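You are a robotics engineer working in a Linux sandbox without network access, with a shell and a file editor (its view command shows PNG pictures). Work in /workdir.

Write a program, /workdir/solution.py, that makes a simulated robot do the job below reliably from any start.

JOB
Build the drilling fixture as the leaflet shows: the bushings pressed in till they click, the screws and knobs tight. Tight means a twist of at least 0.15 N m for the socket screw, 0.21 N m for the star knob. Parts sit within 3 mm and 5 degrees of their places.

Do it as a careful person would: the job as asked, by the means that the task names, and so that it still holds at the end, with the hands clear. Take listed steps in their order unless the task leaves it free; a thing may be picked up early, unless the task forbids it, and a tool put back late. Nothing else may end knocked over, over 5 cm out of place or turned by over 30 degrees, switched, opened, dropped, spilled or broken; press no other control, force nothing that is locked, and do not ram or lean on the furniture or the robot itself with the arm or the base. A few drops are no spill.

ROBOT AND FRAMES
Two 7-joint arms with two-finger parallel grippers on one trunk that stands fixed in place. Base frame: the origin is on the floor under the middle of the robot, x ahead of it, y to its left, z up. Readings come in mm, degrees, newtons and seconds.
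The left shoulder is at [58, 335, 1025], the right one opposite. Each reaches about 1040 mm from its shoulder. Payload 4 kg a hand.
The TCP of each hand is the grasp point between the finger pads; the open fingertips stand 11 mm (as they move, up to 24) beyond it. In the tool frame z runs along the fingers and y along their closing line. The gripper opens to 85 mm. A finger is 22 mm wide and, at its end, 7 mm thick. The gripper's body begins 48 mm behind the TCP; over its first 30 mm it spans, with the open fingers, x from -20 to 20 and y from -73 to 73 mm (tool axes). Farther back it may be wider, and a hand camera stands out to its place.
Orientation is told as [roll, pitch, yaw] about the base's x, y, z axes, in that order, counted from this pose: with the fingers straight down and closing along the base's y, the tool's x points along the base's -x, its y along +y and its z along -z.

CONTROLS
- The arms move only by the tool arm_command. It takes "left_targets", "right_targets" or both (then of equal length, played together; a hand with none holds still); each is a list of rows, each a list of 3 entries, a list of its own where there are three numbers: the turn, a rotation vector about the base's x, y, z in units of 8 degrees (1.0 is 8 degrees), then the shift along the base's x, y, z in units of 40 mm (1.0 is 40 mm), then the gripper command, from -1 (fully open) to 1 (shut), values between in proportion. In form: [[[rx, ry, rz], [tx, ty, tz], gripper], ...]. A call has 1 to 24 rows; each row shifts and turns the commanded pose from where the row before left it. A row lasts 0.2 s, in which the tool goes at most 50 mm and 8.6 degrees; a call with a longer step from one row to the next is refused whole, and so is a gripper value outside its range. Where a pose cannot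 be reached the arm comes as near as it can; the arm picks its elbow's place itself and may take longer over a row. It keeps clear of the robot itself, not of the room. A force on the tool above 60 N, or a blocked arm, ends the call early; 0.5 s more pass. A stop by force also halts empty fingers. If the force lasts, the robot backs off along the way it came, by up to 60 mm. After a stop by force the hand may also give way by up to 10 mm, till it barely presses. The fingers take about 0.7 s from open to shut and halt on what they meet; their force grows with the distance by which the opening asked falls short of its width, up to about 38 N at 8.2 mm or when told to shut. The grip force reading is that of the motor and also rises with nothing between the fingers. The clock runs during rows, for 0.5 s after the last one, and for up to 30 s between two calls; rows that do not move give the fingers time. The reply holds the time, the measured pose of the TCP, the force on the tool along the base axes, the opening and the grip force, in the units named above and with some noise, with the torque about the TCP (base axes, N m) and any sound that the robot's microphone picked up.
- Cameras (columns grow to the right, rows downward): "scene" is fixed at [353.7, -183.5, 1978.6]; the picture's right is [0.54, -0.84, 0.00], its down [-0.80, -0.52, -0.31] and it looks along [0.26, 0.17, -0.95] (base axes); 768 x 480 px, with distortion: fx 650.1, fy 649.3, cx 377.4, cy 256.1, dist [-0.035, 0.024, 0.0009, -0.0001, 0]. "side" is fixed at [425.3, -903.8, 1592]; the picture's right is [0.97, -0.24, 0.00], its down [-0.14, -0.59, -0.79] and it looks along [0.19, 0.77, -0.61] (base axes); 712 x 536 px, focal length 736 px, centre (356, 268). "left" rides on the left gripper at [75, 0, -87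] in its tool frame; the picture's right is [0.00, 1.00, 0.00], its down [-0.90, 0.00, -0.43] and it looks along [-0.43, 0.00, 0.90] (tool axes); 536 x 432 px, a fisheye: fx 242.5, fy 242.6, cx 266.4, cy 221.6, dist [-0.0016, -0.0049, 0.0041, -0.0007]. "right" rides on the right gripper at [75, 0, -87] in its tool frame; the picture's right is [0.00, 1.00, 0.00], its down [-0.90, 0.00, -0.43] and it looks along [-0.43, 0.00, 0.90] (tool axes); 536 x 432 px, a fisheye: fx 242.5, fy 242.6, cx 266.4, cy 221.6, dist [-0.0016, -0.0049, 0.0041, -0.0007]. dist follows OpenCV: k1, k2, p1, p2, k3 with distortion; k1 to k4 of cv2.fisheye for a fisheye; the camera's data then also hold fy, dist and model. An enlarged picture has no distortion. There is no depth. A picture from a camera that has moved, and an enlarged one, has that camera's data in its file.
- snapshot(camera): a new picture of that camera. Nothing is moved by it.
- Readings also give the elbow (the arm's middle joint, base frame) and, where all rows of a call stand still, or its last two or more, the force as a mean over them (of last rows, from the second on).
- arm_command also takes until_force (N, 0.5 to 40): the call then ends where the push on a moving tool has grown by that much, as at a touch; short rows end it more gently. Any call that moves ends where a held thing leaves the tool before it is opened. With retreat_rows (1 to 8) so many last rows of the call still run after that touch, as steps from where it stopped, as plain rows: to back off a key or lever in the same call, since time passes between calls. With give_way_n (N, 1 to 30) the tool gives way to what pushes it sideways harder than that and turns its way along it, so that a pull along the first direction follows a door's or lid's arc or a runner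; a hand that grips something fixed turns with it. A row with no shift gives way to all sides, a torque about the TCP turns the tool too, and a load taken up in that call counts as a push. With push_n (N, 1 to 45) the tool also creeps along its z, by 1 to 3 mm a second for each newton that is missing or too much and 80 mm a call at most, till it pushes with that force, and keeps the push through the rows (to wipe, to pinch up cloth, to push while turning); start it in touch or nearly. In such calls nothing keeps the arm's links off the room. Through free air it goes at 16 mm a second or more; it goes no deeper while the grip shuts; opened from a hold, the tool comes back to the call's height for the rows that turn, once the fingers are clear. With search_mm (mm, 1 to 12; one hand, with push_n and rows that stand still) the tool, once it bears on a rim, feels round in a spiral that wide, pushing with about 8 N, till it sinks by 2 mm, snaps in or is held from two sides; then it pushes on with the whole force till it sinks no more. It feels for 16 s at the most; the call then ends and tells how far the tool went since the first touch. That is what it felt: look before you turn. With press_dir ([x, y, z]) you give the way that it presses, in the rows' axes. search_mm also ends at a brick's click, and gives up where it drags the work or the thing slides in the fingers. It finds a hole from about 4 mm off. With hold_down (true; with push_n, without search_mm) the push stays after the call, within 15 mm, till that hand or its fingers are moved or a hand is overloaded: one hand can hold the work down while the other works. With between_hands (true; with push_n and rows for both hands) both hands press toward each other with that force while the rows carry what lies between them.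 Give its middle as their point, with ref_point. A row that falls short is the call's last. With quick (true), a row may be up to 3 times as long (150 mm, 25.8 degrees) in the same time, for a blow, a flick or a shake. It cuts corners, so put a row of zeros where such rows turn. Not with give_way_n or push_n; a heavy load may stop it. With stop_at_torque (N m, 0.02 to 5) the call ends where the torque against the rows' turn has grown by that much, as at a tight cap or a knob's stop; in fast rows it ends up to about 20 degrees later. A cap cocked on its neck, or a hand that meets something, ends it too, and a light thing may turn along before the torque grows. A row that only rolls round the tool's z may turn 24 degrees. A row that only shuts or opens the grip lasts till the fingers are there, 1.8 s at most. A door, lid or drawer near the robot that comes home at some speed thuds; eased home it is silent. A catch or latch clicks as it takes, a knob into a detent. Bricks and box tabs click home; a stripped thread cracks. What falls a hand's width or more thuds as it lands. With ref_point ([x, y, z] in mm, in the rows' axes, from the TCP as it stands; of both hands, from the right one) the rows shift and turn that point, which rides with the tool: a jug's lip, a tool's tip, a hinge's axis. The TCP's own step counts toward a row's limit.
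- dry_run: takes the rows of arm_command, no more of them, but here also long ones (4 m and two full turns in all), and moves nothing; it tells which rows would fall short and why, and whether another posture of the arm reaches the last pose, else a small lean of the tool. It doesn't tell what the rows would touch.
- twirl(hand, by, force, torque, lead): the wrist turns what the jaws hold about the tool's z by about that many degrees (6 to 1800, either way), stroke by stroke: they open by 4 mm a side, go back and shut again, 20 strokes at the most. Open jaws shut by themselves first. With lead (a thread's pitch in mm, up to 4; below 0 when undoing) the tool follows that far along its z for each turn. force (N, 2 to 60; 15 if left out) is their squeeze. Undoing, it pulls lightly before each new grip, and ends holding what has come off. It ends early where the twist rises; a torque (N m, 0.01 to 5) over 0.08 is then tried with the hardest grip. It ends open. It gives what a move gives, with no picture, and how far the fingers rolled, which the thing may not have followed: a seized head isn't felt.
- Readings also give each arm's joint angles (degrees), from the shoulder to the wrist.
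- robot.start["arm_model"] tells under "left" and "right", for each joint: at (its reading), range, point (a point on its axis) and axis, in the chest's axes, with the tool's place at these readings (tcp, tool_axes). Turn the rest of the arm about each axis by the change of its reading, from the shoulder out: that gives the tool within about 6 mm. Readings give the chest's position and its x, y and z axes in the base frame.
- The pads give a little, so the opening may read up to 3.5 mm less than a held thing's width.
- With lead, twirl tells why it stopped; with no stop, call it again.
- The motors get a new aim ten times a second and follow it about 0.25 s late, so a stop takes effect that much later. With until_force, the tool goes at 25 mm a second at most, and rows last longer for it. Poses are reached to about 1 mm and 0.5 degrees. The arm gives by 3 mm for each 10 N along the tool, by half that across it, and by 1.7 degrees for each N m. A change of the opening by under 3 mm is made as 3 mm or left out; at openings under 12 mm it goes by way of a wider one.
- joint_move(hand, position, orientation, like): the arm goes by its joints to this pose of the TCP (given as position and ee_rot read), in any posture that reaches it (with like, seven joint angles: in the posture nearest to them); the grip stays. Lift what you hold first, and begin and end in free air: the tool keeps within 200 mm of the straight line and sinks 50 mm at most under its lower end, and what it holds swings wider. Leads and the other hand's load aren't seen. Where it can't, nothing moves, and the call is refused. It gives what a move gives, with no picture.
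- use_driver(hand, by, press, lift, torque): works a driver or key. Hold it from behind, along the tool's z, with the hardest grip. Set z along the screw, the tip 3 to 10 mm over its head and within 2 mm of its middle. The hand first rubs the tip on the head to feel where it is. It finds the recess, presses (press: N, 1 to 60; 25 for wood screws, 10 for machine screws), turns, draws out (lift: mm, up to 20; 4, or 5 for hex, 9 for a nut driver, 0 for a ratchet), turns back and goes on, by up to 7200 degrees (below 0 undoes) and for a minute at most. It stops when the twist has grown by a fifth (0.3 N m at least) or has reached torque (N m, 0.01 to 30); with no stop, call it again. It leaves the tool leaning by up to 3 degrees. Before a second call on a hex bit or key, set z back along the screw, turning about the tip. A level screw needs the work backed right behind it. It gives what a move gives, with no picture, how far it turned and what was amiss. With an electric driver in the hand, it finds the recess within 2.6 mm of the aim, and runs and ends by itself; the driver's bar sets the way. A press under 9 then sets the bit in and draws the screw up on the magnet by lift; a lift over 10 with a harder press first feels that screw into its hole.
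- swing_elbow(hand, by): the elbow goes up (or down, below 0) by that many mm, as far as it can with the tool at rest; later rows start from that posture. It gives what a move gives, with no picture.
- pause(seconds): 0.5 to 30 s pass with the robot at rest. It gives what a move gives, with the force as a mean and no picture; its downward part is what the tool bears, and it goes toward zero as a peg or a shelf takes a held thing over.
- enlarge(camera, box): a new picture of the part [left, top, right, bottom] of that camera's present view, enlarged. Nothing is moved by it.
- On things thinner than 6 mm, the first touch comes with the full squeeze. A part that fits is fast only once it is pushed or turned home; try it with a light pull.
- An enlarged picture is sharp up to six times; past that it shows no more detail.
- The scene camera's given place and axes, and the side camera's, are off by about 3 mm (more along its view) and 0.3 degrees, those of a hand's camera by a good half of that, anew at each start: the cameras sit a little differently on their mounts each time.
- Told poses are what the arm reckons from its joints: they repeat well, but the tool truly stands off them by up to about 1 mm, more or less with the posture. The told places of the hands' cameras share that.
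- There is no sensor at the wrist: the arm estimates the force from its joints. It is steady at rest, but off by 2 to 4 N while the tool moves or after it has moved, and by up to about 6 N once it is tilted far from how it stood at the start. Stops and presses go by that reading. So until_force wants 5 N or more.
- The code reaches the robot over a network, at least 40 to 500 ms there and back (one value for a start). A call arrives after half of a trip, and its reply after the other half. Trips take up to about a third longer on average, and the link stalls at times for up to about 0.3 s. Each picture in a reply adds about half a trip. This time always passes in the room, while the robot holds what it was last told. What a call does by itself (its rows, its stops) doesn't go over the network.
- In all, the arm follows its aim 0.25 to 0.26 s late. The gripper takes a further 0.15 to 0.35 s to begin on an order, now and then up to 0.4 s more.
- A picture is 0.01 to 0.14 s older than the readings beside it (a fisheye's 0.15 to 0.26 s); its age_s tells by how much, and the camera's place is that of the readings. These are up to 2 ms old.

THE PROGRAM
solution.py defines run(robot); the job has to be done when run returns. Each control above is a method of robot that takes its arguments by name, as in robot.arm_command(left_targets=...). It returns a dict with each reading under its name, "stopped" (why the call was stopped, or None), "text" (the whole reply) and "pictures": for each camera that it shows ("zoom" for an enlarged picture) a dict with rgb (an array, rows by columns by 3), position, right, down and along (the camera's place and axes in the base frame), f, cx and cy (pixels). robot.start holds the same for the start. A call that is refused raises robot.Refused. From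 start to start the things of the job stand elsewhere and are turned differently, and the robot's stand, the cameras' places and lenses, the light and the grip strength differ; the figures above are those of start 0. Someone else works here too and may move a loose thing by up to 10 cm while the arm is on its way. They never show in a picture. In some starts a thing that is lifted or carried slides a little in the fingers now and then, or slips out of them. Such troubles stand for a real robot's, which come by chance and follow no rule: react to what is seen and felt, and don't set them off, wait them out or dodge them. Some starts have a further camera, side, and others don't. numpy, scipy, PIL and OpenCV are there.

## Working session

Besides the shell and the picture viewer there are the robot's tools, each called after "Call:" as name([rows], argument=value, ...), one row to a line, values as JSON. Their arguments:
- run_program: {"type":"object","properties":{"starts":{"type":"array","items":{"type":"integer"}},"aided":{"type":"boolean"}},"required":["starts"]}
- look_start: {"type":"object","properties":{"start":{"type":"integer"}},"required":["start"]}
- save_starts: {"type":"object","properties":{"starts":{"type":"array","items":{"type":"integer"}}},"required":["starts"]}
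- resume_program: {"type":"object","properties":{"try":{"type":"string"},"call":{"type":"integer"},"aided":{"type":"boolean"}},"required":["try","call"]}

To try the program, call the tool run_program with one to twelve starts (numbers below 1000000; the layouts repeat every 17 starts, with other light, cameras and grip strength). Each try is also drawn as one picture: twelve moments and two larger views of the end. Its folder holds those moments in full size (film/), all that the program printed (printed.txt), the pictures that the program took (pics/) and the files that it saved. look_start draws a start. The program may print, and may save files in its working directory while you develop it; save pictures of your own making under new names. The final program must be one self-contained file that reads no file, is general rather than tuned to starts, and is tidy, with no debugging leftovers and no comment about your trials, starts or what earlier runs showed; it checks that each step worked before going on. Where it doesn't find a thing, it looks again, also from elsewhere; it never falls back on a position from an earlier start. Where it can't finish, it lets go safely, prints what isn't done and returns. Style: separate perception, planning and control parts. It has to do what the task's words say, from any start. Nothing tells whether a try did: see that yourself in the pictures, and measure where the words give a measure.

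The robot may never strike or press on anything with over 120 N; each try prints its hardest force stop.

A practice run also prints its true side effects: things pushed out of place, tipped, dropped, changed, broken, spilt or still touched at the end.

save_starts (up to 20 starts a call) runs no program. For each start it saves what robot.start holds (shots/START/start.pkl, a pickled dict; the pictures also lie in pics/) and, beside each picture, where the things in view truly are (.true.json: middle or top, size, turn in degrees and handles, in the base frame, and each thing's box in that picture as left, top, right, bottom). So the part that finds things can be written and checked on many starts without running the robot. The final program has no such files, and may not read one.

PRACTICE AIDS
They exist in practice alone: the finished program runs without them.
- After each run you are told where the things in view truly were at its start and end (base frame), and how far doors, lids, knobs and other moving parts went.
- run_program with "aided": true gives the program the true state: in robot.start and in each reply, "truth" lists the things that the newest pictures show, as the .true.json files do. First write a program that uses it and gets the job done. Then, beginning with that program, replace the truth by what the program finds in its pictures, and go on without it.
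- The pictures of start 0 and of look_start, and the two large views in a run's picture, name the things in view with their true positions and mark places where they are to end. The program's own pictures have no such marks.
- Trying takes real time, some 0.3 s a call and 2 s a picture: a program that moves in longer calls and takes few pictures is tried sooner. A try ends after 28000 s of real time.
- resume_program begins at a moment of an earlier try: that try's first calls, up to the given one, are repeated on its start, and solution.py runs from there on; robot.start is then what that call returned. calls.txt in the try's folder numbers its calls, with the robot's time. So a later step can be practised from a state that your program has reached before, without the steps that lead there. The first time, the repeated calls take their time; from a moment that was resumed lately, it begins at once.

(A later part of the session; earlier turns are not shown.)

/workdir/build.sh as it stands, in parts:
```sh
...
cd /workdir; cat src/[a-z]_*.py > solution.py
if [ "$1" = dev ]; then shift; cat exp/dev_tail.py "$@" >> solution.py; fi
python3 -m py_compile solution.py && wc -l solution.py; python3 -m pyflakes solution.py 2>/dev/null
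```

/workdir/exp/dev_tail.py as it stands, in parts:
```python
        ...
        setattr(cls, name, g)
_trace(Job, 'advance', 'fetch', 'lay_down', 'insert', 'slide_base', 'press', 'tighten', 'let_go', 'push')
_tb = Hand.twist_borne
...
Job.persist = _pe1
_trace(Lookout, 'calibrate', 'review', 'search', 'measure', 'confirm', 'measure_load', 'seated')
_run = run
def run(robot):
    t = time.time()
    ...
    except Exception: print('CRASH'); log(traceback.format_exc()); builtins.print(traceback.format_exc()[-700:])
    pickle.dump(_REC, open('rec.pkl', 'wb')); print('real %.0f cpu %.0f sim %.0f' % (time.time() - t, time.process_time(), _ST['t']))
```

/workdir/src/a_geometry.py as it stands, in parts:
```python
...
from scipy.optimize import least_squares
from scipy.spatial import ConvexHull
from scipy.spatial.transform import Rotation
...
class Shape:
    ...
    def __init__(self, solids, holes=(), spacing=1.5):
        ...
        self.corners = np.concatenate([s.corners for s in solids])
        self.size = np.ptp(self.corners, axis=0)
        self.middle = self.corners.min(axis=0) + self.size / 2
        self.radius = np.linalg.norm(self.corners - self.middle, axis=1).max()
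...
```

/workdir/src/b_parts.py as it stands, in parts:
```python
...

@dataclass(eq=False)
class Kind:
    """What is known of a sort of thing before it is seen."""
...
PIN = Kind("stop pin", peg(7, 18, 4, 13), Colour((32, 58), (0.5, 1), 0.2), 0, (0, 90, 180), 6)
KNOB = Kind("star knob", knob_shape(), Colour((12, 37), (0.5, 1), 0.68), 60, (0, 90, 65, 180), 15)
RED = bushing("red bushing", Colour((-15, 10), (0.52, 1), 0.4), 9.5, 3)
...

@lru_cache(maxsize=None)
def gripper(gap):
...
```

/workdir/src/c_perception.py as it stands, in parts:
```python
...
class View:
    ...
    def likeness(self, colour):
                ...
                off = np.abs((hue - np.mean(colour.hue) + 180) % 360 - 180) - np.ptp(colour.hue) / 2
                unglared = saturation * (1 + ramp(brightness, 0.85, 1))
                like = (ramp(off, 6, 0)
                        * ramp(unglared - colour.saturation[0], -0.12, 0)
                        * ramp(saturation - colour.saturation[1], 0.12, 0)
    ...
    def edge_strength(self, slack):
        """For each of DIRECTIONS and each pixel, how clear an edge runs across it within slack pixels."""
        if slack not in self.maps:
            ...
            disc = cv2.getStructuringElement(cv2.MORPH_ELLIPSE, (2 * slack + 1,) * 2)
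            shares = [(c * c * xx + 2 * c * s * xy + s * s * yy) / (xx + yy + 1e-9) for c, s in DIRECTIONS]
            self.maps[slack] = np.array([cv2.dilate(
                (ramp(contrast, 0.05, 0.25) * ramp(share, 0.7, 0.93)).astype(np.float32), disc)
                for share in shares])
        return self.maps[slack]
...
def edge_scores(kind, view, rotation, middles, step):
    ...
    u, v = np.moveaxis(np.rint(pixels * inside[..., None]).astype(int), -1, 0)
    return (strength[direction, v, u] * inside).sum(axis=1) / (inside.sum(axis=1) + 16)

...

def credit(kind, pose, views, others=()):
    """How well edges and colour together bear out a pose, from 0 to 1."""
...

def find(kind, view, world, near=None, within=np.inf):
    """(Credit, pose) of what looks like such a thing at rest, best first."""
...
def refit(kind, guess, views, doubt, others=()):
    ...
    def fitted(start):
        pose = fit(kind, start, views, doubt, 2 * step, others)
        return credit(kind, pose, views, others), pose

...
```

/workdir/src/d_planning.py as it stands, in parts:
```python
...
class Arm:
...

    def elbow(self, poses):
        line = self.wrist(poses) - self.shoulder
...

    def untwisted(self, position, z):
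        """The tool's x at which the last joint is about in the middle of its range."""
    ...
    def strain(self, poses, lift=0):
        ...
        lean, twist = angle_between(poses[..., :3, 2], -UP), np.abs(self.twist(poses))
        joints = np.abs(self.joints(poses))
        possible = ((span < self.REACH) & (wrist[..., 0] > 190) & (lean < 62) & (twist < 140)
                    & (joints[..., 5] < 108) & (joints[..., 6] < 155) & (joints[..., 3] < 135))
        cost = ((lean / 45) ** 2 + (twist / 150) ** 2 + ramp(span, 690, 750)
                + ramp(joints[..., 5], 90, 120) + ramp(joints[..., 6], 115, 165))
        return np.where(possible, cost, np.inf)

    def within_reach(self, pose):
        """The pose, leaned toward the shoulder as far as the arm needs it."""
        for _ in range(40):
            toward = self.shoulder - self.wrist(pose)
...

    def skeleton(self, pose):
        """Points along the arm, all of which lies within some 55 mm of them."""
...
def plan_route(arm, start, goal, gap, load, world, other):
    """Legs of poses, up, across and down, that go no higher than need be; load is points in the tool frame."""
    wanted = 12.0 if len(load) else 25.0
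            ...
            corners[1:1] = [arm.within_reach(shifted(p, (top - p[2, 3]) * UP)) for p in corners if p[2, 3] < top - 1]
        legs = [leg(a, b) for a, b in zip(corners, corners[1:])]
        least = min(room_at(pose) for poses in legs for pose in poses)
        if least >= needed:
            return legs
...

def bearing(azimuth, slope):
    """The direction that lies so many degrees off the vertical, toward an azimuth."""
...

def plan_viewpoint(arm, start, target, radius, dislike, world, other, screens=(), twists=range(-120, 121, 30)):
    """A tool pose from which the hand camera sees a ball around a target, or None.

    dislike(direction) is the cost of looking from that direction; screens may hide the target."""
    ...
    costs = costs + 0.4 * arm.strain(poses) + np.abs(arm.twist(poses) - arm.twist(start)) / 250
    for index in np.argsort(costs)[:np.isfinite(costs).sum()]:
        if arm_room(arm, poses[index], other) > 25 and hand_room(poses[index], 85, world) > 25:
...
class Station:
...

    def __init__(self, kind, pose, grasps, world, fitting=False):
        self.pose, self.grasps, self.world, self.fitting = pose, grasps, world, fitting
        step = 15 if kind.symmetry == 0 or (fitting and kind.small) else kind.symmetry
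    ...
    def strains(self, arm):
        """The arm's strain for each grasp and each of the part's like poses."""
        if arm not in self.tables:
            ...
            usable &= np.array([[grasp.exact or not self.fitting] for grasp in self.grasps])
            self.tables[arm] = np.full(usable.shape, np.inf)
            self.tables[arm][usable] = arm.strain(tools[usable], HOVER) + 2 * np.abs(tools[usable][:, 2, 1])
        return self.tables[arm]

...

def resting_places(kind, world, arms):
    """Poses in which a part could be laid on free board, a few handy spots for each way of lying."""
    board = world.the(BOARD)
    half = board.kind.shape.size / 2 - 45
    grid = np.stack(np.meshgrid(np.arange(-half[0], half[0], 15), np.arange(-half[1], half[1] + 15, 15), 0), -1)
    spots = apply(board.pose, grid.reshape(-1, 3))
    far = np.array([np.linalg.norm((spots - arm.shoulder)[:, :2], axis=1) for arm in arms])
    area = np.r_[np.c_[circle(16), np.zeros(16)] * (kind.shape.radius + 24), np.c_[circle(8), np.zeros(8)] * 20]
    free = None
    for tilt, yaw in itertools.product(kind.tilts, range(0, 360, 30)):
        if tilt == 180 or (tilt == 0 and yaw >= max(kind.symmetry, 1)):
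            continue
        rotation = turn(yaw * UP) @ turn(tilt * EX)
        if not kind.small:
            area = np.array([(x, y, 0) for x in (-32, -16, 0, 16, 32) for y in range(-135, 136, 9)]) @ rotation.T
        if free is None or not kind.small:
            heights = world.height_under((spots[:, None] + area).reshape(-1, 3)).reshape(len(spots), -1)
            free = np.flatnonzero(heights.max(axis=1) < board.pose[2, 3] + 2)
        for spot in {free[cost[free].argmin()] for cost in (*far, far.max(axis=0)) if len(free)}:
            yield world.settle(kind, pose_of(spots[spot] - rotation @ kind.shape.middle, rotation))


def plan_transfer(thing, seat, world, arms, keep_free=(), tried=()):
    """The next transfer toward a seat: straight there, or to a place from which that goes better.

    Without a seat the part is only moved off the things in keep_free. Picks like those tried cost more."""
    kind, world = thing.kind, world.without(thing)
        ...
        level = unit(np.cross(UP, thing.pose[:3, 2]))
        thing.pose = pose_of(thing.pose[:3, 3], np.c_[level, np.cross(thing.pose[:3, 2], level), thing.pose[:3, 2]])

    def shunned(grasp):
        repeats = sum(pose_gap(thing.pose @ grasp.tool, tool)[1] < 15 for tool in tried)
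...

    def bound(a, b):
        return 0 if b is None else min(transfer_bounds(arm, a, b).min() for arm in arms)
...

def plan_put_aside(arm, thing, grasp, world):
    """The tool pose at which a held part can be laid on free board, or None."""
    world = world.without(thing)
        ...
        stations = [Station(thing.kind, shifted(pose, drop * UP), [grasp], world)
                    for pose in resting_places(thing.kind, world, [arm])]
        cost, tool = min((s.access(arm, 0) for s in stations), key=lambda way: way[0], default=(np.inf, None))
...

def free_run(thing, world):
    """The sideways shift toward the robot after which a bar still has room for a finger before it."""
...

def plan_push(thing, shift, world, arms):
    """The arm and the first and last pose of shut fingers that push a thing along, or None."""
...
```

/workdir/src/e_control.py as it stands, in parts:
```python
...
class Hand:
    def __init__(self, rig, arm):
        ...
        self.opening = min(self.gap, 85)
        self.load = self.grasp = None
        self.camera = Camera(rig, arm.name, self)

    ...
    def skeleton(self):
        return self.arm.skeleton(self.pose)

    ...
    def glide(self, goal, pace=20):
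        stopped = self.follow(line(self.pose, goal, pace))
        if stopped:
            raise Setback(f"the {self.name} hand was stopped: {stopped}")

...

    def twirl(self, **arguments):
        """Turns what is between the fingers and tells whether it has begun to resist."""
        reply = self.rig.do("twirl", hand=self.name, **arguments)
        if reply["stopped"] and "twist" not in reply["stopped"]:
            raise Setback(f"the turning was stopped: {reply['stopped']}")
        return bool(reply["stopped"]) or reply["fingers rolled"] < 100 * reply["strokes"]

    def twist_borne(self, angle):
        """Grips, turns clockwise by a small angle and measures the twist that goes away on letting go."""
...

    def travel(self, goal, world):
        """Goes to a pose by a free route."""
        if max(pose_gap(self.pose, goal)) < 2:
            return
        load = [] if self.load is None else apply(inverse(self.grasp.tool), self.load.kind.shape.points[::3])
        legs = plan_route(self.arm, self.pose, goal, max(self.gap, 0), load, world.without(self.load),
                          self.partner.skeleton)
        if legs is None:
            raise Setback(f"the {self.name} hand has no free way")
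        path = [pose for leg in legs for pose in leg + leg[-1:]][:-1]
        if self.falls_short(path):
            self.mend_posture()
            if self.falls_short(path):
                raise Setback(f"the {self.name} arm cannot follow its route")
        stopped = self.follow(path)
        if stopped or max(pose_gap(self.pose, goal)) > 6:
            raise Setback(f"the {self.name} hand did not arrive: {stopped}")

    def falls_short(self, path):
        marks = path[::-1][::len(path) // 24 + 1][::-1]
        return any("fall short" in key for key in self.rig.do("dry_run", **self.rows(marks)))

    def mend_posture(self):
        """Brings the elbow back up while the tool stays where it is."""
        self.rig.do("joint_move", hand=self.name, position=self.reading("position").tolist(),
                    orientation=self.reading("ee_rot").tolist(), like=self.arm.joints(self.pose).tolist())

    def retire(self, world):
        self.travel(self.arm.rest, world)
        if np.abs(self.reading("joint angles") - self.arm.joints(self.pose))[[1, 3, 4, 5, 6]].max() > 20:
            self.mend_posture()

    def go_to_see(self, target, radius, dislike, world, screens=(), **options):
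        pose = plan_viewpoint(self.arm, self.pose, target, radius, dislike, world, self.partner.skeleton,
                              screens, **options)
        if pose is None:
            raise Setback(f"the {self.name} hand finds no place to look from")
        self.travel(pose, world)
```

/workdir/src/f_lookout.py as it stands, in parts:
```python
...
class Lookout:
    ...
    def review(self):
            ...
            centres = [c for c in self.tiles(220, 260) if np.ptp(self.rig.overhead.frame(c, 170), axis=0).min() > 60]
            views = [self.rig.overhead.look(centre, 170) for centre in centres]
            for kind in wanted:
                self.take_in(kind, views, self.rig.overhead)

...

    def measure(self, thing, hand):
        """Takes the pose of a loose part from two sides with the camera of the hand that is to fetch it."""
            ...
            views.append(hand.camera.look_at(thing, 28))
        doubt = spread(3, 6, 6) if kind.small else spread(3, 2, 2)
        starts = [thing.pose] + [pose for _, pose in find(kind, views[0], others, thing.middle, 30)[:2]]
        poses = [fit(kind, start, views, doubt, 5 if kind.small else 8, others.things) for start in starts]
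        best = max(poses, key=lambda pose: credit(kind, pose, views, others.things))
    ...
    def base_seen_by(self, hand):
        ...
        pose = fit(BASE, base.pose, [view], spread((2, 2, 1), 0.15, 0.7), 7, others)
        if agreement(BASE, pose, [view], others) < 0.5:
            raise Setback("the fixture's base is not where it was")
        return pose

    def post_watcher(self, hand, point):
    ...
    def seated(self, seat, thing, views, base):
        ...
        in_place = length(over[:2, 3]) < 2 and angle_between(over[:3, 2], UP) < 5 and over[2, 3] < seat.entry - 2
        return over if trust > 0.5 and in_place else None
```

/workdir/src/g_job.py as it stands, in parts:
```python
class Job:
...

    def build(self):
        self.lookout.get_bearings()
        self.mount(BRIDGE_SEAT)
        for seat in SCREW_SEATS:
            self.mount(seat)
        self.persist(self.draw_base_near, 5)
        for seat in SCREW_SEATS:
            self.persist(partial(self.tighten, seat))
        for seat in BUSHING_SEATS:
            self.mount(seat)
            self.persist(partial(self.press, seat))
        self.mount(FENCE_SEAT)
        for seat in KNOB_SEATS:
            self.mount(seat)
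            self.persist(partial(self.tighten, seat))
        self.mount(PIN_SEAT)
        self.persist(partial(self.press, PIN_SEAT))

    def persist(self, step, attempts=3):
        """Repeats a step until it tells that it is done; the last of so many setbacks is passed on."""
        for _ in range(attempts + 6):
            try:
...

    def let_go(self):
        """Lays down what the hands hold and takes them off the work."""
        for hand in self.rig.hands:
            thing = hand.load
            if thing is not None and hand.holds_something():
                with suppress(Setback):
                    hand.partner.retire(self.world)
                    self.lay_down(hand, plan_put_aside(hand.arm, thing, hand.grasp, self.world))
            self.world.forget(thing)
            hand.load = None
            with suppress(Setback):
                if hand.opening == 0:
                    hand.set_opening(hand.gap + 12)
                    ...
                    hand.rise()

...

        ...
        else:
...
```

```bash
cd /workdir; cp -r src /tmp/src_015; python3 - <<'E'
from ed import *
# ---- perception: colour, memory
sub('b','Colour((12, 37), (0.5, 1), 0.68)','Colour((11, 35), (0.6, 1), 0.42)')
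sub('c','''                unglared = saturation * (1 + ramp(brightness, 0.85, 1))
                like = (ramp(off, 6, 0)
                        * ramp(unglared - colour.saturation[0], -0.12, 0)''','''                glare = ramp(brightness, 0.85, 1)
                like = (ramp(off - 12 * glare ** 2, 6, 0)
                        * ramp(saturation * (1 + glare) - colour.saturation[0], -0.12, 0)''')
sub('c','''"""For each of DIRECTIONS and each pixel, how clear an edge runs across it within slack pixels."""''',
 '''"""For each of DIRECTIONS and each pixel, from 0 to 255, how clear an edge runs within slack pixels."""''')
sub('c','''            shares = [(c * c * xx + 2 * c * s * xy + s * s * yy) / (xx + yy + 1e-9) for c, s in DIRECTIONS]
            self.maps[slack] = np.array([cv2.dilate(
                (ramp(contrast, 0.05, 0.25) * ramp(share, 0.7, 0.93)).astype(np.float32), disc)
                for share in shares])''','''            clarity = 255 * ramp(contrast, 0.05, 0.25)
            shares = ((c * c * xx + 2 * c * s * xy + s * s * yy) / (xx + yy + 1e-9) for c, s in DIRECTIONS.tolist())
            self.maps[slack] = np.array([cv2.dilate((clarity * ramp(share, 0.7, 0.93)).astype(np.uint8), disc)
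                                         for share in shares])''')
sub('c','''.sum(axis=1) / (inside.sum(axis=1) + 16)''','''.sum(axis=1) / 255 / (inside.sum(axis=1) + 16)''')
between('c','def credit(','def find(','''def credit(kind, pose, views, others=(), expected=False):
    """How well edges and colour bear out a pose, from 0 to 1; colour counts less if the thing is expected there."""
    colour = max(colour_share(kind, pose, view, others) for view in views)
    weight = np.interp(colour, (0, 0.3), (0.55, 1)) if expected else ramp(colour, 0.1, 0.5)
    return agreement(kind, pose, views, others) * float(weight)


''')
sub('c','''        return credit(kind, pose, views, others), pose''','''        return credit(kind, pose, views, others, True), pose''')

# ---- planning
between('d','    def elbow(self','    def untwisted','''    def elbow(self, poses, outward=0.27):
        reach = self.wrist(poses) - self.shoulder
        span = np.minimum(np.linalg.norm(reach, axis=-1, keepdims=True), self.REACH + 10)
        ahead = unit(reach)
        up = unit(UP - ahead * ahead[..., 2:])
        along = (self.UPPER ** 2 - self.FORE ** 2 + span ** 2) / (2 * span)
        out = np.sqrt(np.maximum(self.UPPER ** 2 - along ** 2, 1))
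        return self.shoulder + along * ahead + out * unit(up + outward * self.side * np.cross(up, ahead))

    def joints(self, poses):
        elbow, z, s = self.elbow(poses), poses[..., :3, 2], self.side
        upper, fore = unit(elbow - self.shoulder), unit(self.wrist(poses) - elbow)
        second, fourth, sixth = unit(np.cross(UP, upper)), unit(np.cross(upper, fore)), unit(np.cross(fore, z))
        return np.stack([-s * np.degrees(np.arctan2(upper[..., 1], upper[..., 0])), angle_between(UP, upper),
                         s * signed_angle(second, fourth, upper), angle_between(upper, fore),
                         s * signed_angle(fourth, sixth, fore), angle_between(fore, z),
                         s * signed_angle(sixth, -poses[..., :3, 1], z)], axis=-1)

''')
between('d','        joints = np.abs(self.joints(poses))','    def within_reach','''        joints = np.abs(self.joints(poses))
        droop = joints[..., 5] * np.cos(np.radians(joints[..., 4]))     # near 0 the wrist may flip over
        inward = -self.side * wrist[..., 1]
        possible = ((span < self.REACH) & (wrist[..., 0] > 190) & (inward < 480) & (lean < 62) & (twist < 140)
                    & (droop > 8) & (joints[..., 5] < 108) & (joints[..., 6] < 155) & (joints[..., 3] < 135))
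        cost = ((lean / 45) ** 2 + (twist / 150) ** 2 + ramp(span, 690, 750) + 1.5 * ramp(inward, 280, 480)
                + ramp(droop, 25, 0) + ramp(joints[..., 5], 90, 120) + ramp(joints[..., 6], 115, 165))
        return np.where(possible, cost, np.inf)

''')
between('d','    def skeleton(self','@lru_cache','''    def skeleton(self, pose, elbow=None):
        """Points along the arm, all of which lies within some 55 mm of them; an unknown elbow may swing out."""
        wrist = self.wrist(pose)
        elbows = [self.elbow(pose, outward) for outward in (0, 1.2)] if elbow is None else [elbow]
        links = [np.linspace(end, elbow, 8) for elbow in elbows for end in (self.shoulder, wrist)]
        hand = apply(pose, [(0, 0, -30), (0, 25, -60), (0, -25, -60), (55, 0, -100)])
        return np.concatenate([*links, np.linspace(wrist, hand[0], 7), hand])


''')
sub('d','''        least = min(room_at(pose) for poses in legs for pose in poses)
''','''        path = np.concatenate(legs)
        if arm.joints(path)[:, 5].max() > 113:
            continue
        least = min(room_at(pose) for pose in path)
''')
sub('d','''def plan_viewpoint(arm, start, target, radius, dislike, world, other, screens=(), twists=range(-120, 121, 30)):
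    """A tool pose from which the hand camera sees a ball around a target, or None.
''','''def viewpoints(arm, start, target, radius, dislike, world, other, screens=(), twists=range(-120, 121, 30)):
    """Distinct tool poses from which the hand camera sees a ball around a target, the best first.
''')
between('d','    for index in np.argsort(costs)[:np.isfinite(costs).sum()]:','@dataclass(eq=False)\nclass Grasp','''    offered = []
    for margin, count in ((70, 250), (25, len(poses))):
        for pose in poses[np.argsort(costs)[:min(count, np.isfinite(costs).sum())]]:
            if (all(length(arm.wrist(pose) - wrist) > 90 for wrist in offered)
                    and arm_room(arm, pose, other) > margin and hand_room(pose, 85, world) > 25):
                offered.append(arm.wrist(pose))
                yield pose


''')
sub('d','''    def __init__(self, kind, pose, grasps, world, fitting=False):
        self.pose, self.grasps, self.world, self.fitting = pose, grasps, world, fitting''','''    def __init__(self, kind, pose, grasps, world, fitting=False, tried=()):
        self.grasps, self.world, self.fitting, self.tried = grasps, world, fitting, tried''')
sub('d','''        """The arm's strain for each grasp and each of the part's like poses."""''','''        """The arm's strain for each grasp and each of the part's like poses; what was tried in vain costs more."""''')
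sub('d','''            self.tables[arm] = np.full(usable.shape, np.inf)
            self.tables[arm][usable] = arm.strain(tools[usable], HOVER) + 2 * np.abs(tools[usable][:, 2, 1])
''','''            tools = tools[usable]
            repeats = sum((np.linalg.norm((tools - tool)[:, :3], axis=1) < (0.3, 0.3, 0.3, 40)).all(axis=1)
                          for tool in self.tried)
            self.tables[arm] = np.full(usable.shape, np.inf)
            self.tables[arm][usable] = arm.strain(tools, HOVER) + 2 * np.abs(tools[:, 2, 1]) + 0.6 * repeats
''')
between('d','def resting_places(','def plan_transfer(','''def resting_places(kind, world, arms):
    """Poses in which a part could be laid on free board, a few handy spots for each way of lying."""
    board = world.the(BOARD)

    def grid(border, step):
        x, y = (np.arange(-half, half + 1, step) for half in board.kind.shape.size[:2] / 2 + border)
        return apply(board.pose, np.stack(np.meshgrid(x, y, 0), axis=-1).reshape(-1, 3))

    ground, spots = grid(110, 6), grid(-45, 10)
    taken = cKDTree(ground[world.height_under(ground) > board.pose[2, 3] + 2])
    far = np.array([np.linalg.norm((spots - arm.shoulder)[:, :2], axis=1) for arm in arms])
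    costs = np.abs(np.r_[far, far.max(axis=0, keepdims=True)] - 600)
    keel = np.outer([0] if kind.small else np.linspace(-112, 112, 17), EY)
    for tilt, yaw in itertools.product(kind.tilts, range(0, 360, 30)):
        if tilt == 180 or (tilt == 0 and yaw >= max(kind.symmetry, 1)):
            continue
        rotation = turn(yaw * UP) @ turn(tilt * EX)
        spare = taken.query(spots[:, None] + keel @ rotation.T)[0].min(axis=1) - (44 if kind.small else 33)
        free = np.flatnonzero(spare > 0)
        for spot in {free[(cost - 2 * np.minimum(spare, 20))[free].argmin()] for cost in costs if len(free)}:
            yield world.settle(kind, pose_of(spots[spot] - rotation @ kind.shape.middle, rotation))


''')
between('d','    def shunned(grasp):','    def bound(a, b):','''    grasps = grasps_of(kind)
    source = Station(kind, thing.pose, grasps, world, tried=tried)
    goal = None if seat is None else Station(kind, seat, grasps, world, True, tried)
    best = Transfer() if seat is None else best_transfer(arms, source, goal)
    detour, least = 2.5, best.cost
    if least < detour + 1.5:
        return best
    lifts = grasps + roomy_rough_grasps(thing, world, arms)
    source = Station(kind, thing.pose, lifts, world, tried=tried)

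''')
sub('d','''thing.pose[:3, 2]])

    grasps = grasps_of''','''thing.pose[:3, 2]])
    grasps = grasps_of''')
sub('d','Picks like those tried cost more.','tried holds tool poses to be shunned.')
sub('d','''def plan_put_aside(arm, thing, grasp, world):
    """The tool pose at which a held part can be laid on free board, or None."""''','''def plan_put_aside(arm, thing, grasp, origin, world):
    """The tool pose at which a held part can be laid on free board or back at its origin, or None."""''')
sub('d','for pose in resting_places(thing.kind, world, [arm])]','for pose in [origin, *resting_places(thing.kind, world, [arm])]]')
sub('a','from scipy.spatial import ConvexHull','from scipy.spatial import ConvexHull, cKDTree')
E
```

```text
(no output)
```

```bash
cd /workdir; python3 - <<'E'
from ed import *
sub('e','return self.arm.skeleton(self.pose)','return self.arm.skeleton(self.pose, self.reading("elbow"))')
sub('e','''        self.load = self.grasp = None
        self.camera''','''        self.load = self.grasp = self.origin = None
        self.camera''')
sub('e','''        stopped = self.follow(line(self.pose, goal, pace))
        if stopped:''','''        stopped = self.follow(line(self.pose, goal, pace))
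        stopped = stopped or next((note for note in self.rig.readings if "out of reach" in note), None)
        if stopped:''')
between('e','    def twirl(self','    def twist_borne','''    def twirl(self, **arguments):
        """Turns what is between the fingers; tells how far they rolled and whether it has begun to resist."""
        reply = self.rig.do("twirl", hand=self.name, **arguments)
        if reply["stopped"] and "twist" not in reply["stopped"]:
            raise Setback(f"the turning was stopped: {reply['stopped']}")
        return reply["fingers rolled"], bool(reply["stopped"]) or reply["fingers rolled"] < 100 * reply["strokes"]

''')
between('e','    def travel(self',None,'''    def travel(self, goal, world):
        self.travel_to_any([goal], world)

    def travel_to_any(self, goals, world):
        """Goes to the first of some poses to which there is a free route that the arm can follow."""
        if max(pose_gap(self.pose, goals[0])) < 2:
            return
        path = self.first_route(goals, world)
        if path is None:
            self.rise(130 - hand_room(self.pose, max(self.gap, 0), world.without(self.load), 130))
            self.mend_posture()
            path = self.first_route(goals, world)
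        if path is None:
            raise Setback(f"the {self.name} hand has no free way")
        stopped = self.follow(path)
        if stopped or max(pose_gap(self.pose, path[-1])) > 6:
            raise Setback(f"the {self.name} hand did not arrive: {stopped}")

    def first_route(self, goals, world):
        load = [] if self.load is None else apply(inverse(self.grasp.tool), self.load.kind.shape.points[::3])
        for goal in goals:
            path = plan_route(self.arm, self.pose, goal, max(self.gap, 0), load, world.without(self.load),
                              self.partner.skeleton)
            if path is not None and not self.falls_short(path):
                return path
        return None

    def falls_short(self, path):
        marks = path[::-1][::len(path) // 24 + 1][::-1]
        return any("fall short" in note for note in self.rig.do("dry_run", **self.rows(marks)))

    def mend_posture(self):
        """Tries to bring the elbow back up while the tool stays where it is."""
        with suppress(Setback):
            self.rig.do("joint_move", hand=self.name, position=self.reading("position").tolist(),
                        orientation=self.reading("ee_rot").tolist(), like=self.arm.joints(self.pose).tolist())

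    def retire(self, world):
        self.travel(self.arm.rest, world)
        if np.abs(self.reading("joint angles") - self.arm.joints(self.pose))[[1, 3, 4, 5, 6]].max() > 20:
            self.mend_posture()

    def go_to_see(self, target, radius, dislike, world, screens=(), **options):
        poses = list(itertools.islice(viewpoints(self.arm, self.pose, target, radius, dislike, world,
                                                 self.partner.skeleton, screens, **options), 5))
        if not poses:
            raise Setback(f"the {self.name} hand finds no place to look from")
        self.travel_to_any(poses, world)


''')
sub('d','''"""Legs of poses, up, across and down, that go no higher than need be; load is points in the tool frame."""''','''"""A path up, across and down that goes no higher than need be, or None; load is points in the tool frame."""''')
between('d','        legs = [leg(a, b) for','def bearing','''        path = [pose for a, b in zip(corners, corners[1:]) for pose in leg(a, b) + [b]][:-1]
        if arm.joints(np.array(path))[:, 5].max() > 113:
            continue
        least = min(room_at(pose) for pose in path)
        if least >= needed:
            return path
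        if least > most:
            best, most = path, least
    return best if most > min(4, needed - 4) else None


''')
E
export OMP_NUM_THREADS=1; W=170 ./L 015_start14 1324 1333 a | tail -12;  W=170 ./L 015_start6 1143 1146 | tail -4
```

```text
[1326] #819 fit stop pin [ 747. -146.1 771.5] t0.0 y0.1 d[ 0.08 -0.34 0. ] a0.0
[1326] #820 credit stop pin 0.91
[1327] . arm_c r 6 uf8 [740.5, -142.4, 818.1] [-0.1, 10.0, 150.3] F [0.8, -0.3, 2.4] g 22.8 q [ 21 62 6 47 2 65 -48] 
[1328] . arm_c r 10 uf8 [740.4, -142.5, 797.5] [0.0, 10.0, 150.3] F [2.2, -0.4, 3.0] g 22.8 q [ 21 63 6 48 2 62 -49] 
[1329] . arm_c r 1 [740.8, -142.2, 798.7] [0.0, 10.1, 150.3] F [1.5, -0.8, 4.8] g 14.0 q [ 21 63 6 48 2 62 -49] 
[1330] . arm_c r 8 [740.6, -141.7, 842.0] [0.0, 10.0, 150.3] F [1.2, -1.5, 1.8] g 14.0 q [ 21 60 6 45 2 68 -48] 
[1330] >> insert right stop pin
[1332] . arm_c r 15 [564.0, -0.1, 826.1] [0.0, 10.0, -150.4] F [-1.1, 0.6, 2.7] g 14.0 q [ 27 46 -11 82 13 43 -13] 
[1332] #822 plan_route NONE
[1332] PRINT Setback: the left hand has no free way.
[1332] >> let_go
[1332] >> lay_down right
[1145] #871 fit parts board [715.2 -49.4 749.6] t0.0 y-0.0 d[0.27 0.13 0. ] a0.0
[1145] #872 plan_transfer NONE
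[1145] PRINT Setback: the fingers cannot get at the star knob.
[1145] >> let_go
```

```bash
cd /workdir; python3 - <<'E'
from ed import *
sub('f','''            views = [self.rig.overhead.look(centre, 170) for centre in centres]
            for kind in wanted:
                self.take_in(kind, views, self.rig.overhead)''','''            views = [self.rig.overhead.look(centre, 170) for centre in centres]
            for kind in wanted:
                self.take_in(kind, views, self.rig.overhead)''')
between('f','    def measure(self','        doubt = spread(3, 6, 6)','''    def views_around(self, thing, hand):
        """Two views of a thing from different sides."""
        views = []

        def dislike(direction):
            apart = sum(abs(angle_between(direction, view.eye - thing.middle) - 45) for view in views)
            return (apart + 0.5 * abs(angle_between(direction, UP) - 25)) / 15

        for _ in range(2):
            hand.go_to_see(thing.middle, thing.kind.shape.radius, dislike, self.world, self.world.without(thing).things)
            views.append(hand.camera.look_at(thing, 28))
        return views

    def measure(self, thing, hand):
        """Takes the pose of a loose part with the camera of the hand that is to fetch it."""
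        kind, others = thing.kind, self.world.without(thing)
        views = self.views_around(thing, hand)
''')
sub('f','''        doubt = spread(3, 6, 6) if kind.small else spread(3, 2, 2)
        starts = [thing.pose] + [pose for _, pose in find(kind, views[0], others, thing.middle, 30)[:2]]
''','''        doubt = spread(3, 6, 6) if kind.small else spread(3, (2, 5), 2, thing.pose[:3, :3])
        starts = [thing.pose] + [pose for _, pose in find(kind, views[0], others, thing.middle, 30)[:2]]
        if not kind.small:
            starts += [start @ pose_of(-4 * UP, turn(roll * EY)) for start in starts for roll in (-18, 18)]
''')
sub('f','''        if agreement(BASE, pose, [view], others) < 0.5:
            raise Setback("the fixture's base is not where it was")
        return pose
''','''        if agreement(BASE, pose, [view], others) < 0.6:
            view = hand.camera.look_at(base, 60)
            trust, pose = refit(BASE, pose, [view], spread((12, 12, 0.5), 0.1, 5), others)
            if trust < 0.5:
                raise Setback("the fixture's base is not where it was")
        return pose
''')
open('/workdir/src/f_lookout.py','a').write('''XX''')
between('f','        return over if trust > 0.5 and in_place else None',None,'''        return over if trust > 0.5 and in_place else None

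    def inspect(self, seat, thing):
        """Like seated, but from two close views that are taken for the purpose."""
        self.review_base()
        hand = self.nearest_hand(thing.middle)
        views = self.views_around(thing, hand)
        return self.seated(seat, thing, views, self.base_seen_by(hand))


''')

# ---- job
between('g','    def build(self):','    def persist(self','''    def build(self):
        self.lookout.get_bearings()
        self.complete(BRIDGE_SEAT)
        for seat in SCREW_SEATS:
            self.persist(partial(self.mount, seat, []), 7)
        self.persist(self.draw_base_near, 6)
        for seat in SEATS[1:]:
            self.complete(seat)

    def complete(self, seat):
        """Mounts a part and presses or turns it home."""
        tried = []
        fasten = self.tighten if seat.kind in THREADS else self.press
        self.persist(lambda: self.mount(seat, tried) and (seat.rest == 0 or fasten(seat)), 8)

''')
sub('g','for _ in range(attempts + 6):','for _ in range(attempts + 8):')
between('g','    def let_go(self):','    def fetch(self','''    def let_go(self):
        """Lays down what the hands hold and takes them off the work."""
        for hand in self.rig.hands:
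            if hand.load is not None and hand.holds_something():
                with suppress(Setback):
                    hand.partner.retire(self.world)
                with suppress(Setback):
                    self.lay_down(hand, plan_put_aside(hand.arm, hand.load, hand.grasp, hand.origin, self.world))
            self.world.forget(hand.load)
            hand.load = None
            with suppress(Setback):
                if hand.holds_something():
                    hand.set_opening(hand.gap + 9)
                if hand_room(hand.pose, max(hand.gap, 0), self.world) < 25:
                    hand.rise()

    def mount(self, seat, tried):
        """Takes a part to its seat or, failing that, to a better place; tells whether it is seated."""
        if seat in self.parts:
            return True
        self.lookout.review()
        if not self.world.loose(seat.kind):
            self.lookout.search(seat.kind)

        def claim(thing):
            x, y, _ = apply(inverse(self.base), thing.middle)
            return abs(x) < 75 and abs(y) < 120, y * seat.place[1]

        thing = max(self.world.loose(seat.kind), key=claim)
        hand, transfer = self.fetch(thing, seat.pose(self.base, seat.release), tried)
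        if transfer.fitting:
            self.insert(hand, seat, transfer.put)
        else:
            self.lay_down(hand, transfer.put)
        return transfer.fitting

''')
sub('g','''            if not thing.kind.small and not keep_free:
                self.persist(self.draw_base_near)
                self.push(thing, free_run(thing, self.world))
''','''            if not thing.kind.small and not keep_free:
                self.persist(self.draw_base_near)
            self.push(thing, free_runs(thing, self.world))
''')
sub('g','''        if not 0.5 * grasp.width < hand.gap < grasp.opening - 1:
            raise Setback(f"the fingers missed the {thing.kind.name}")
        hand.load, hand.grasp = thing, replace(grasp, tool=inverse(thing.pose) @ hand.pose)
        hand.rise()
''','''        if not (0.5 * grasp.width if transfer.fitting else 5) < hand.gap < grasp.opening - 1:
            raise Setback(f"the fingers missed the {thing.kind.name}")
        hand.load, hand.grasp, hand.origin = thing, replace(grasp, tool=inverse(thing.pose) @ hand.pose), thing.pose
        hand.rise()
        tried.append(transfer.put)
''')
between('g','        over = lookout.seated(seat, thing, lookout.pair_of_views','    def line_up','''        thing.built_in, self.parts[seat] = True, thing
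        self.check_seated(seat, lookout.pair_of_views(thing, hand, agreed), base)
        if seat.rest == 0:
            self.finished.add(seat)

    def check_seated(self, seat, views, base):
        """The pose over its seat of a mounted part; one that is not there counts as loose again."""
        thing = self.parts[seat]
        over = self.lookout.seated(seat, thing, views, base)
        if over is None:
            over = self.lookout.inspect(seat, thing)
        if over is None:
            self.world.forget(self.parts.pop(seat))
            self.finished.discard(seat)
            raise Setback(f"the {seat.name} is not in its seat")
        thing.pose = seat.pose(self.base) @ over
        return over

''')
sub('g','''        return self.slide_base(self.base_home, 2.5)''','''        return self.slide_base(self.base_home, next(tolerances))''')
sub('g','def put_base_back(self):','def put_base_back(self, tolerances):')
sub('g','''self.push(self.world.the(BASE), (goal - self.base)[0, 3] * self.base[:3, 0])''','''self.push(self.world.the(BASE), [(goal - self.base)[0, 3] * self.base[:3, 0]])''')
sub('g','''        hand.creep(transfer.put, 5, 22)
''','''        lag = 3.2 * unit((goal - self.base)[:3, 3])
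        hand.creep(shifted(goal @ inverse(self.base) @ start, lag), 5, 22)
''')
between('g','    def push(self','        arm, start, end = plan','''    def push(self, thing, shifts):
        """Pushes a thing with shut fingers by the first of some shifts for which there is room."""
        plans = ((shift, plan_push(thing, shift, self.world, self.rig.arms)) for shift in shifts)
        shift, plan = next(((shift, plan) for shift, plan in plans if plan), (None, None))
        if plan is None:
            raise Setback(f"the {thing.kind.name} cannot be pushed along")
''')
between('d','def free_run(','def plan_push(','''def free_runs(thing, world):
    """Shifts after which a part still has room for a finger before it, those toward the robot first."""
    ways = [side * unit(thing.pose[:3, 0] * (1, 1, 0)) for side in (1, -1)]
    if thing.kind.small:
        ways = np.c_[circle(12), np.zeros(12)]
    points, others = apply(thing.pose, thing.kind.shape.points) + 3 * UP, world.without(thing)
    farthest = 52 if thing.kind.small else 124
    for way in sorted(ways, key=lambda way: way[0]):
        blocked = next((far for far in range(8, farthest, 4) if room(points + far * way, others) < -1), farthest)
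        if blocked > 28 and apply(inverse(world.the(BOARD).pose), thing.middle + blocked * way)[0] > -190:
            yield (blocked - 24) * way


''')
between('g','    def hover_over(self','    def press(self','''    def hover_over(self, seat, opening):
        """Brings a hand upright over a seated part; gives the hand, and the part's pose and height as it sees them."""
        thing = self.parts[seat]
        hand = self.lookout.nearest_hand(thing.middle)
        above = hand.arm.aimed(seat.pose(self.base, seat.kind.shape.top + 58)[:3, 3], -UP, 0)
        hand.partner.retire(self.world)
        hand.set_opening(opening)
        hand.travel(above, self.world)
        base = self.lookout.base_seen_by(hand)
        self.lookout.note_base(base)
        over = self.check_seated(seat, [hand.camera.look_at(thing)], base)
        hand.travel(above, self.world)
        return hand, seat.pose(base) @ over, over[2, 3]

''')
sub('g','seat.kind.shape.corners[:, 2].max()','seat.kind.shape.top',0)
sub('a','''        self.size = np.ptp(self.corners, axis=0)
''','''        self.size, self.top = np.ptp(self.corners, axis=0), self.corners[:, 2].max()
''')
between('g','        for _ in range(4):\n            if hand.twirl','        twists = [0, 0]','''        run = 0
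        while run < height + 1.2 * thread.pitch:
            rolled, resists = hand.twirl(by=900, force=30, lead=thread.pitch, torque=0.33)
            run = np.inf if resists else run + rolled / 360 * thread.pitch
            upright = turned(hand.pose, swing(hand.pose[:3, 2], -UP))[:3, :3]
            hand.creep(pose_of(tool[:3, 3] - min(run, max(height, 0)) * UP, upright))
        if seat.kind is SCREW:
            hand.twirl(by=200, force=60, torque=0.4)
''')
between('g','    def finish(self):','def run(robot)','''    def finish(self):
        """Puts the base back, takes the hands clear and looks the fixture over."""
        if self.base_home is not None:
            try:
                self.persist(partial(self.put_base_back, itertools.count(2.0)))
            except Setback:
                print("Not done: the base is not back in its place.")
        for seat, thing in list(self.parts.items()):
            with suppress(Setback):
                self.lookout.clear_view()
                self.check_seated(seat, [self.rig.overhead.look_at(thing)], self.base)
        with suppress(Setback):
            self.lookout.clear_view()
        undone = [seat.name for seat in SEATS if seat not in self.finished]
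        print(f"Not done: {', '.join(undone)}." if undone else "The drilling fixture is built.")


''')
sub('exp/dev_tail.py',"'advance', 'fetch'","'mount', 'fetch'")
sub('exp/dev_tail.py',"'measure_load', 'seated')","'measure_load', 'seated', 'inspect')")
sub('exp/dev_tail.py',"print('real %.0f cpu %.0f sim %.0f' % (time.time() - t, time.process_time(), _ST['t']))","print('real %.0f cpu %.0f sim %.0f MB %d' % (time.time() - t, time.process_time(), _ST['t'], __import__('resource').getrusage(0).ru_maxrss / 1000))")
E
bash build.sh dev; W=170 ./L 015_start4 880 914 a | grep -vE "credit|agreement b.* 0.[6-9]" | grep -E "base|PRINT|>>" | head -20
```

```text
2206 solution.py
[880] >> seated left knob star knob
[880] >> advance right knob
[880] >> review
[885] #603 refit base 0.93 [ 658.2 -151.3 749.5] t0.0 y-0.1 d[-0.96 -0.85 0. ] a0.1
[887] >> fetch star knob
[887] >> measure star knob left
[899] >> confirm star knob left
[907] >> insert left right knob
[913] #626 fit base [ 657.7 -151.5 750. ] t0.0 y-0.1 d[-0.48 -0.11 0.54] a0.0
[913] #627 agreement base 0.15
[913] PRINT Setback: the fixture's base is not where it was.
[913] >> let_go
```

```bash
cd /workdir; export OMP_NUM_THREADS=1; cat > /tmp/b.py <<'E'
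exec(open('/workdir/exp/rp.py').read())
T=[];rows=[]
for st in (1,4,6,10,14):
    R=Run(f'015_start{st}')
    for i,(name,n,a,r) in enumerate(R.rec):
        if name=='agreement' and a[0][1]=='base' and n>60:
            _,a,r=R[i];o=Outline(BASE,a[1],a[2][0],a[3]);g=R[i-1][1][1]
            rows.append((st,i,r,o.share_shown,o.agreement(),mismatch(BASE,g,a[1])))
            if r<.62 or rows[-1][-1]>3.5: T+=R.tiles(i,400);print(np.array(rows[-1]))
print(np.percentile(rows,[0,5,25,50,75,95],axis=0)[:,2:])
sheet(T[:6])
E
python3 /tmp/b.py
```

```text
[  4.   589.     0.58   0.53   0.65   0.67]
[  4.   627.     0.15   0.14   0.97   0.74]
[  6.   405.     0.8    0.64   0.85  11.12]
[ 10.   306.     0.82   0.64   0.88   4.57]
[ 10.   578.     0.6    0.26   0.94   0.41]
[ 14.   661.     0.67   0.39   0.81   4.45]
[[0.15 0.14 0.65 0.36]
 [0.72 0.37 0.82 0.52]
 [0.79 0.49 0.88 0.88]
 [0.83 0.63 0.91 1.14]
 [0.87 0.68 0.93 1.47]
 [0.9  0.76 0.96 2.19]]
```

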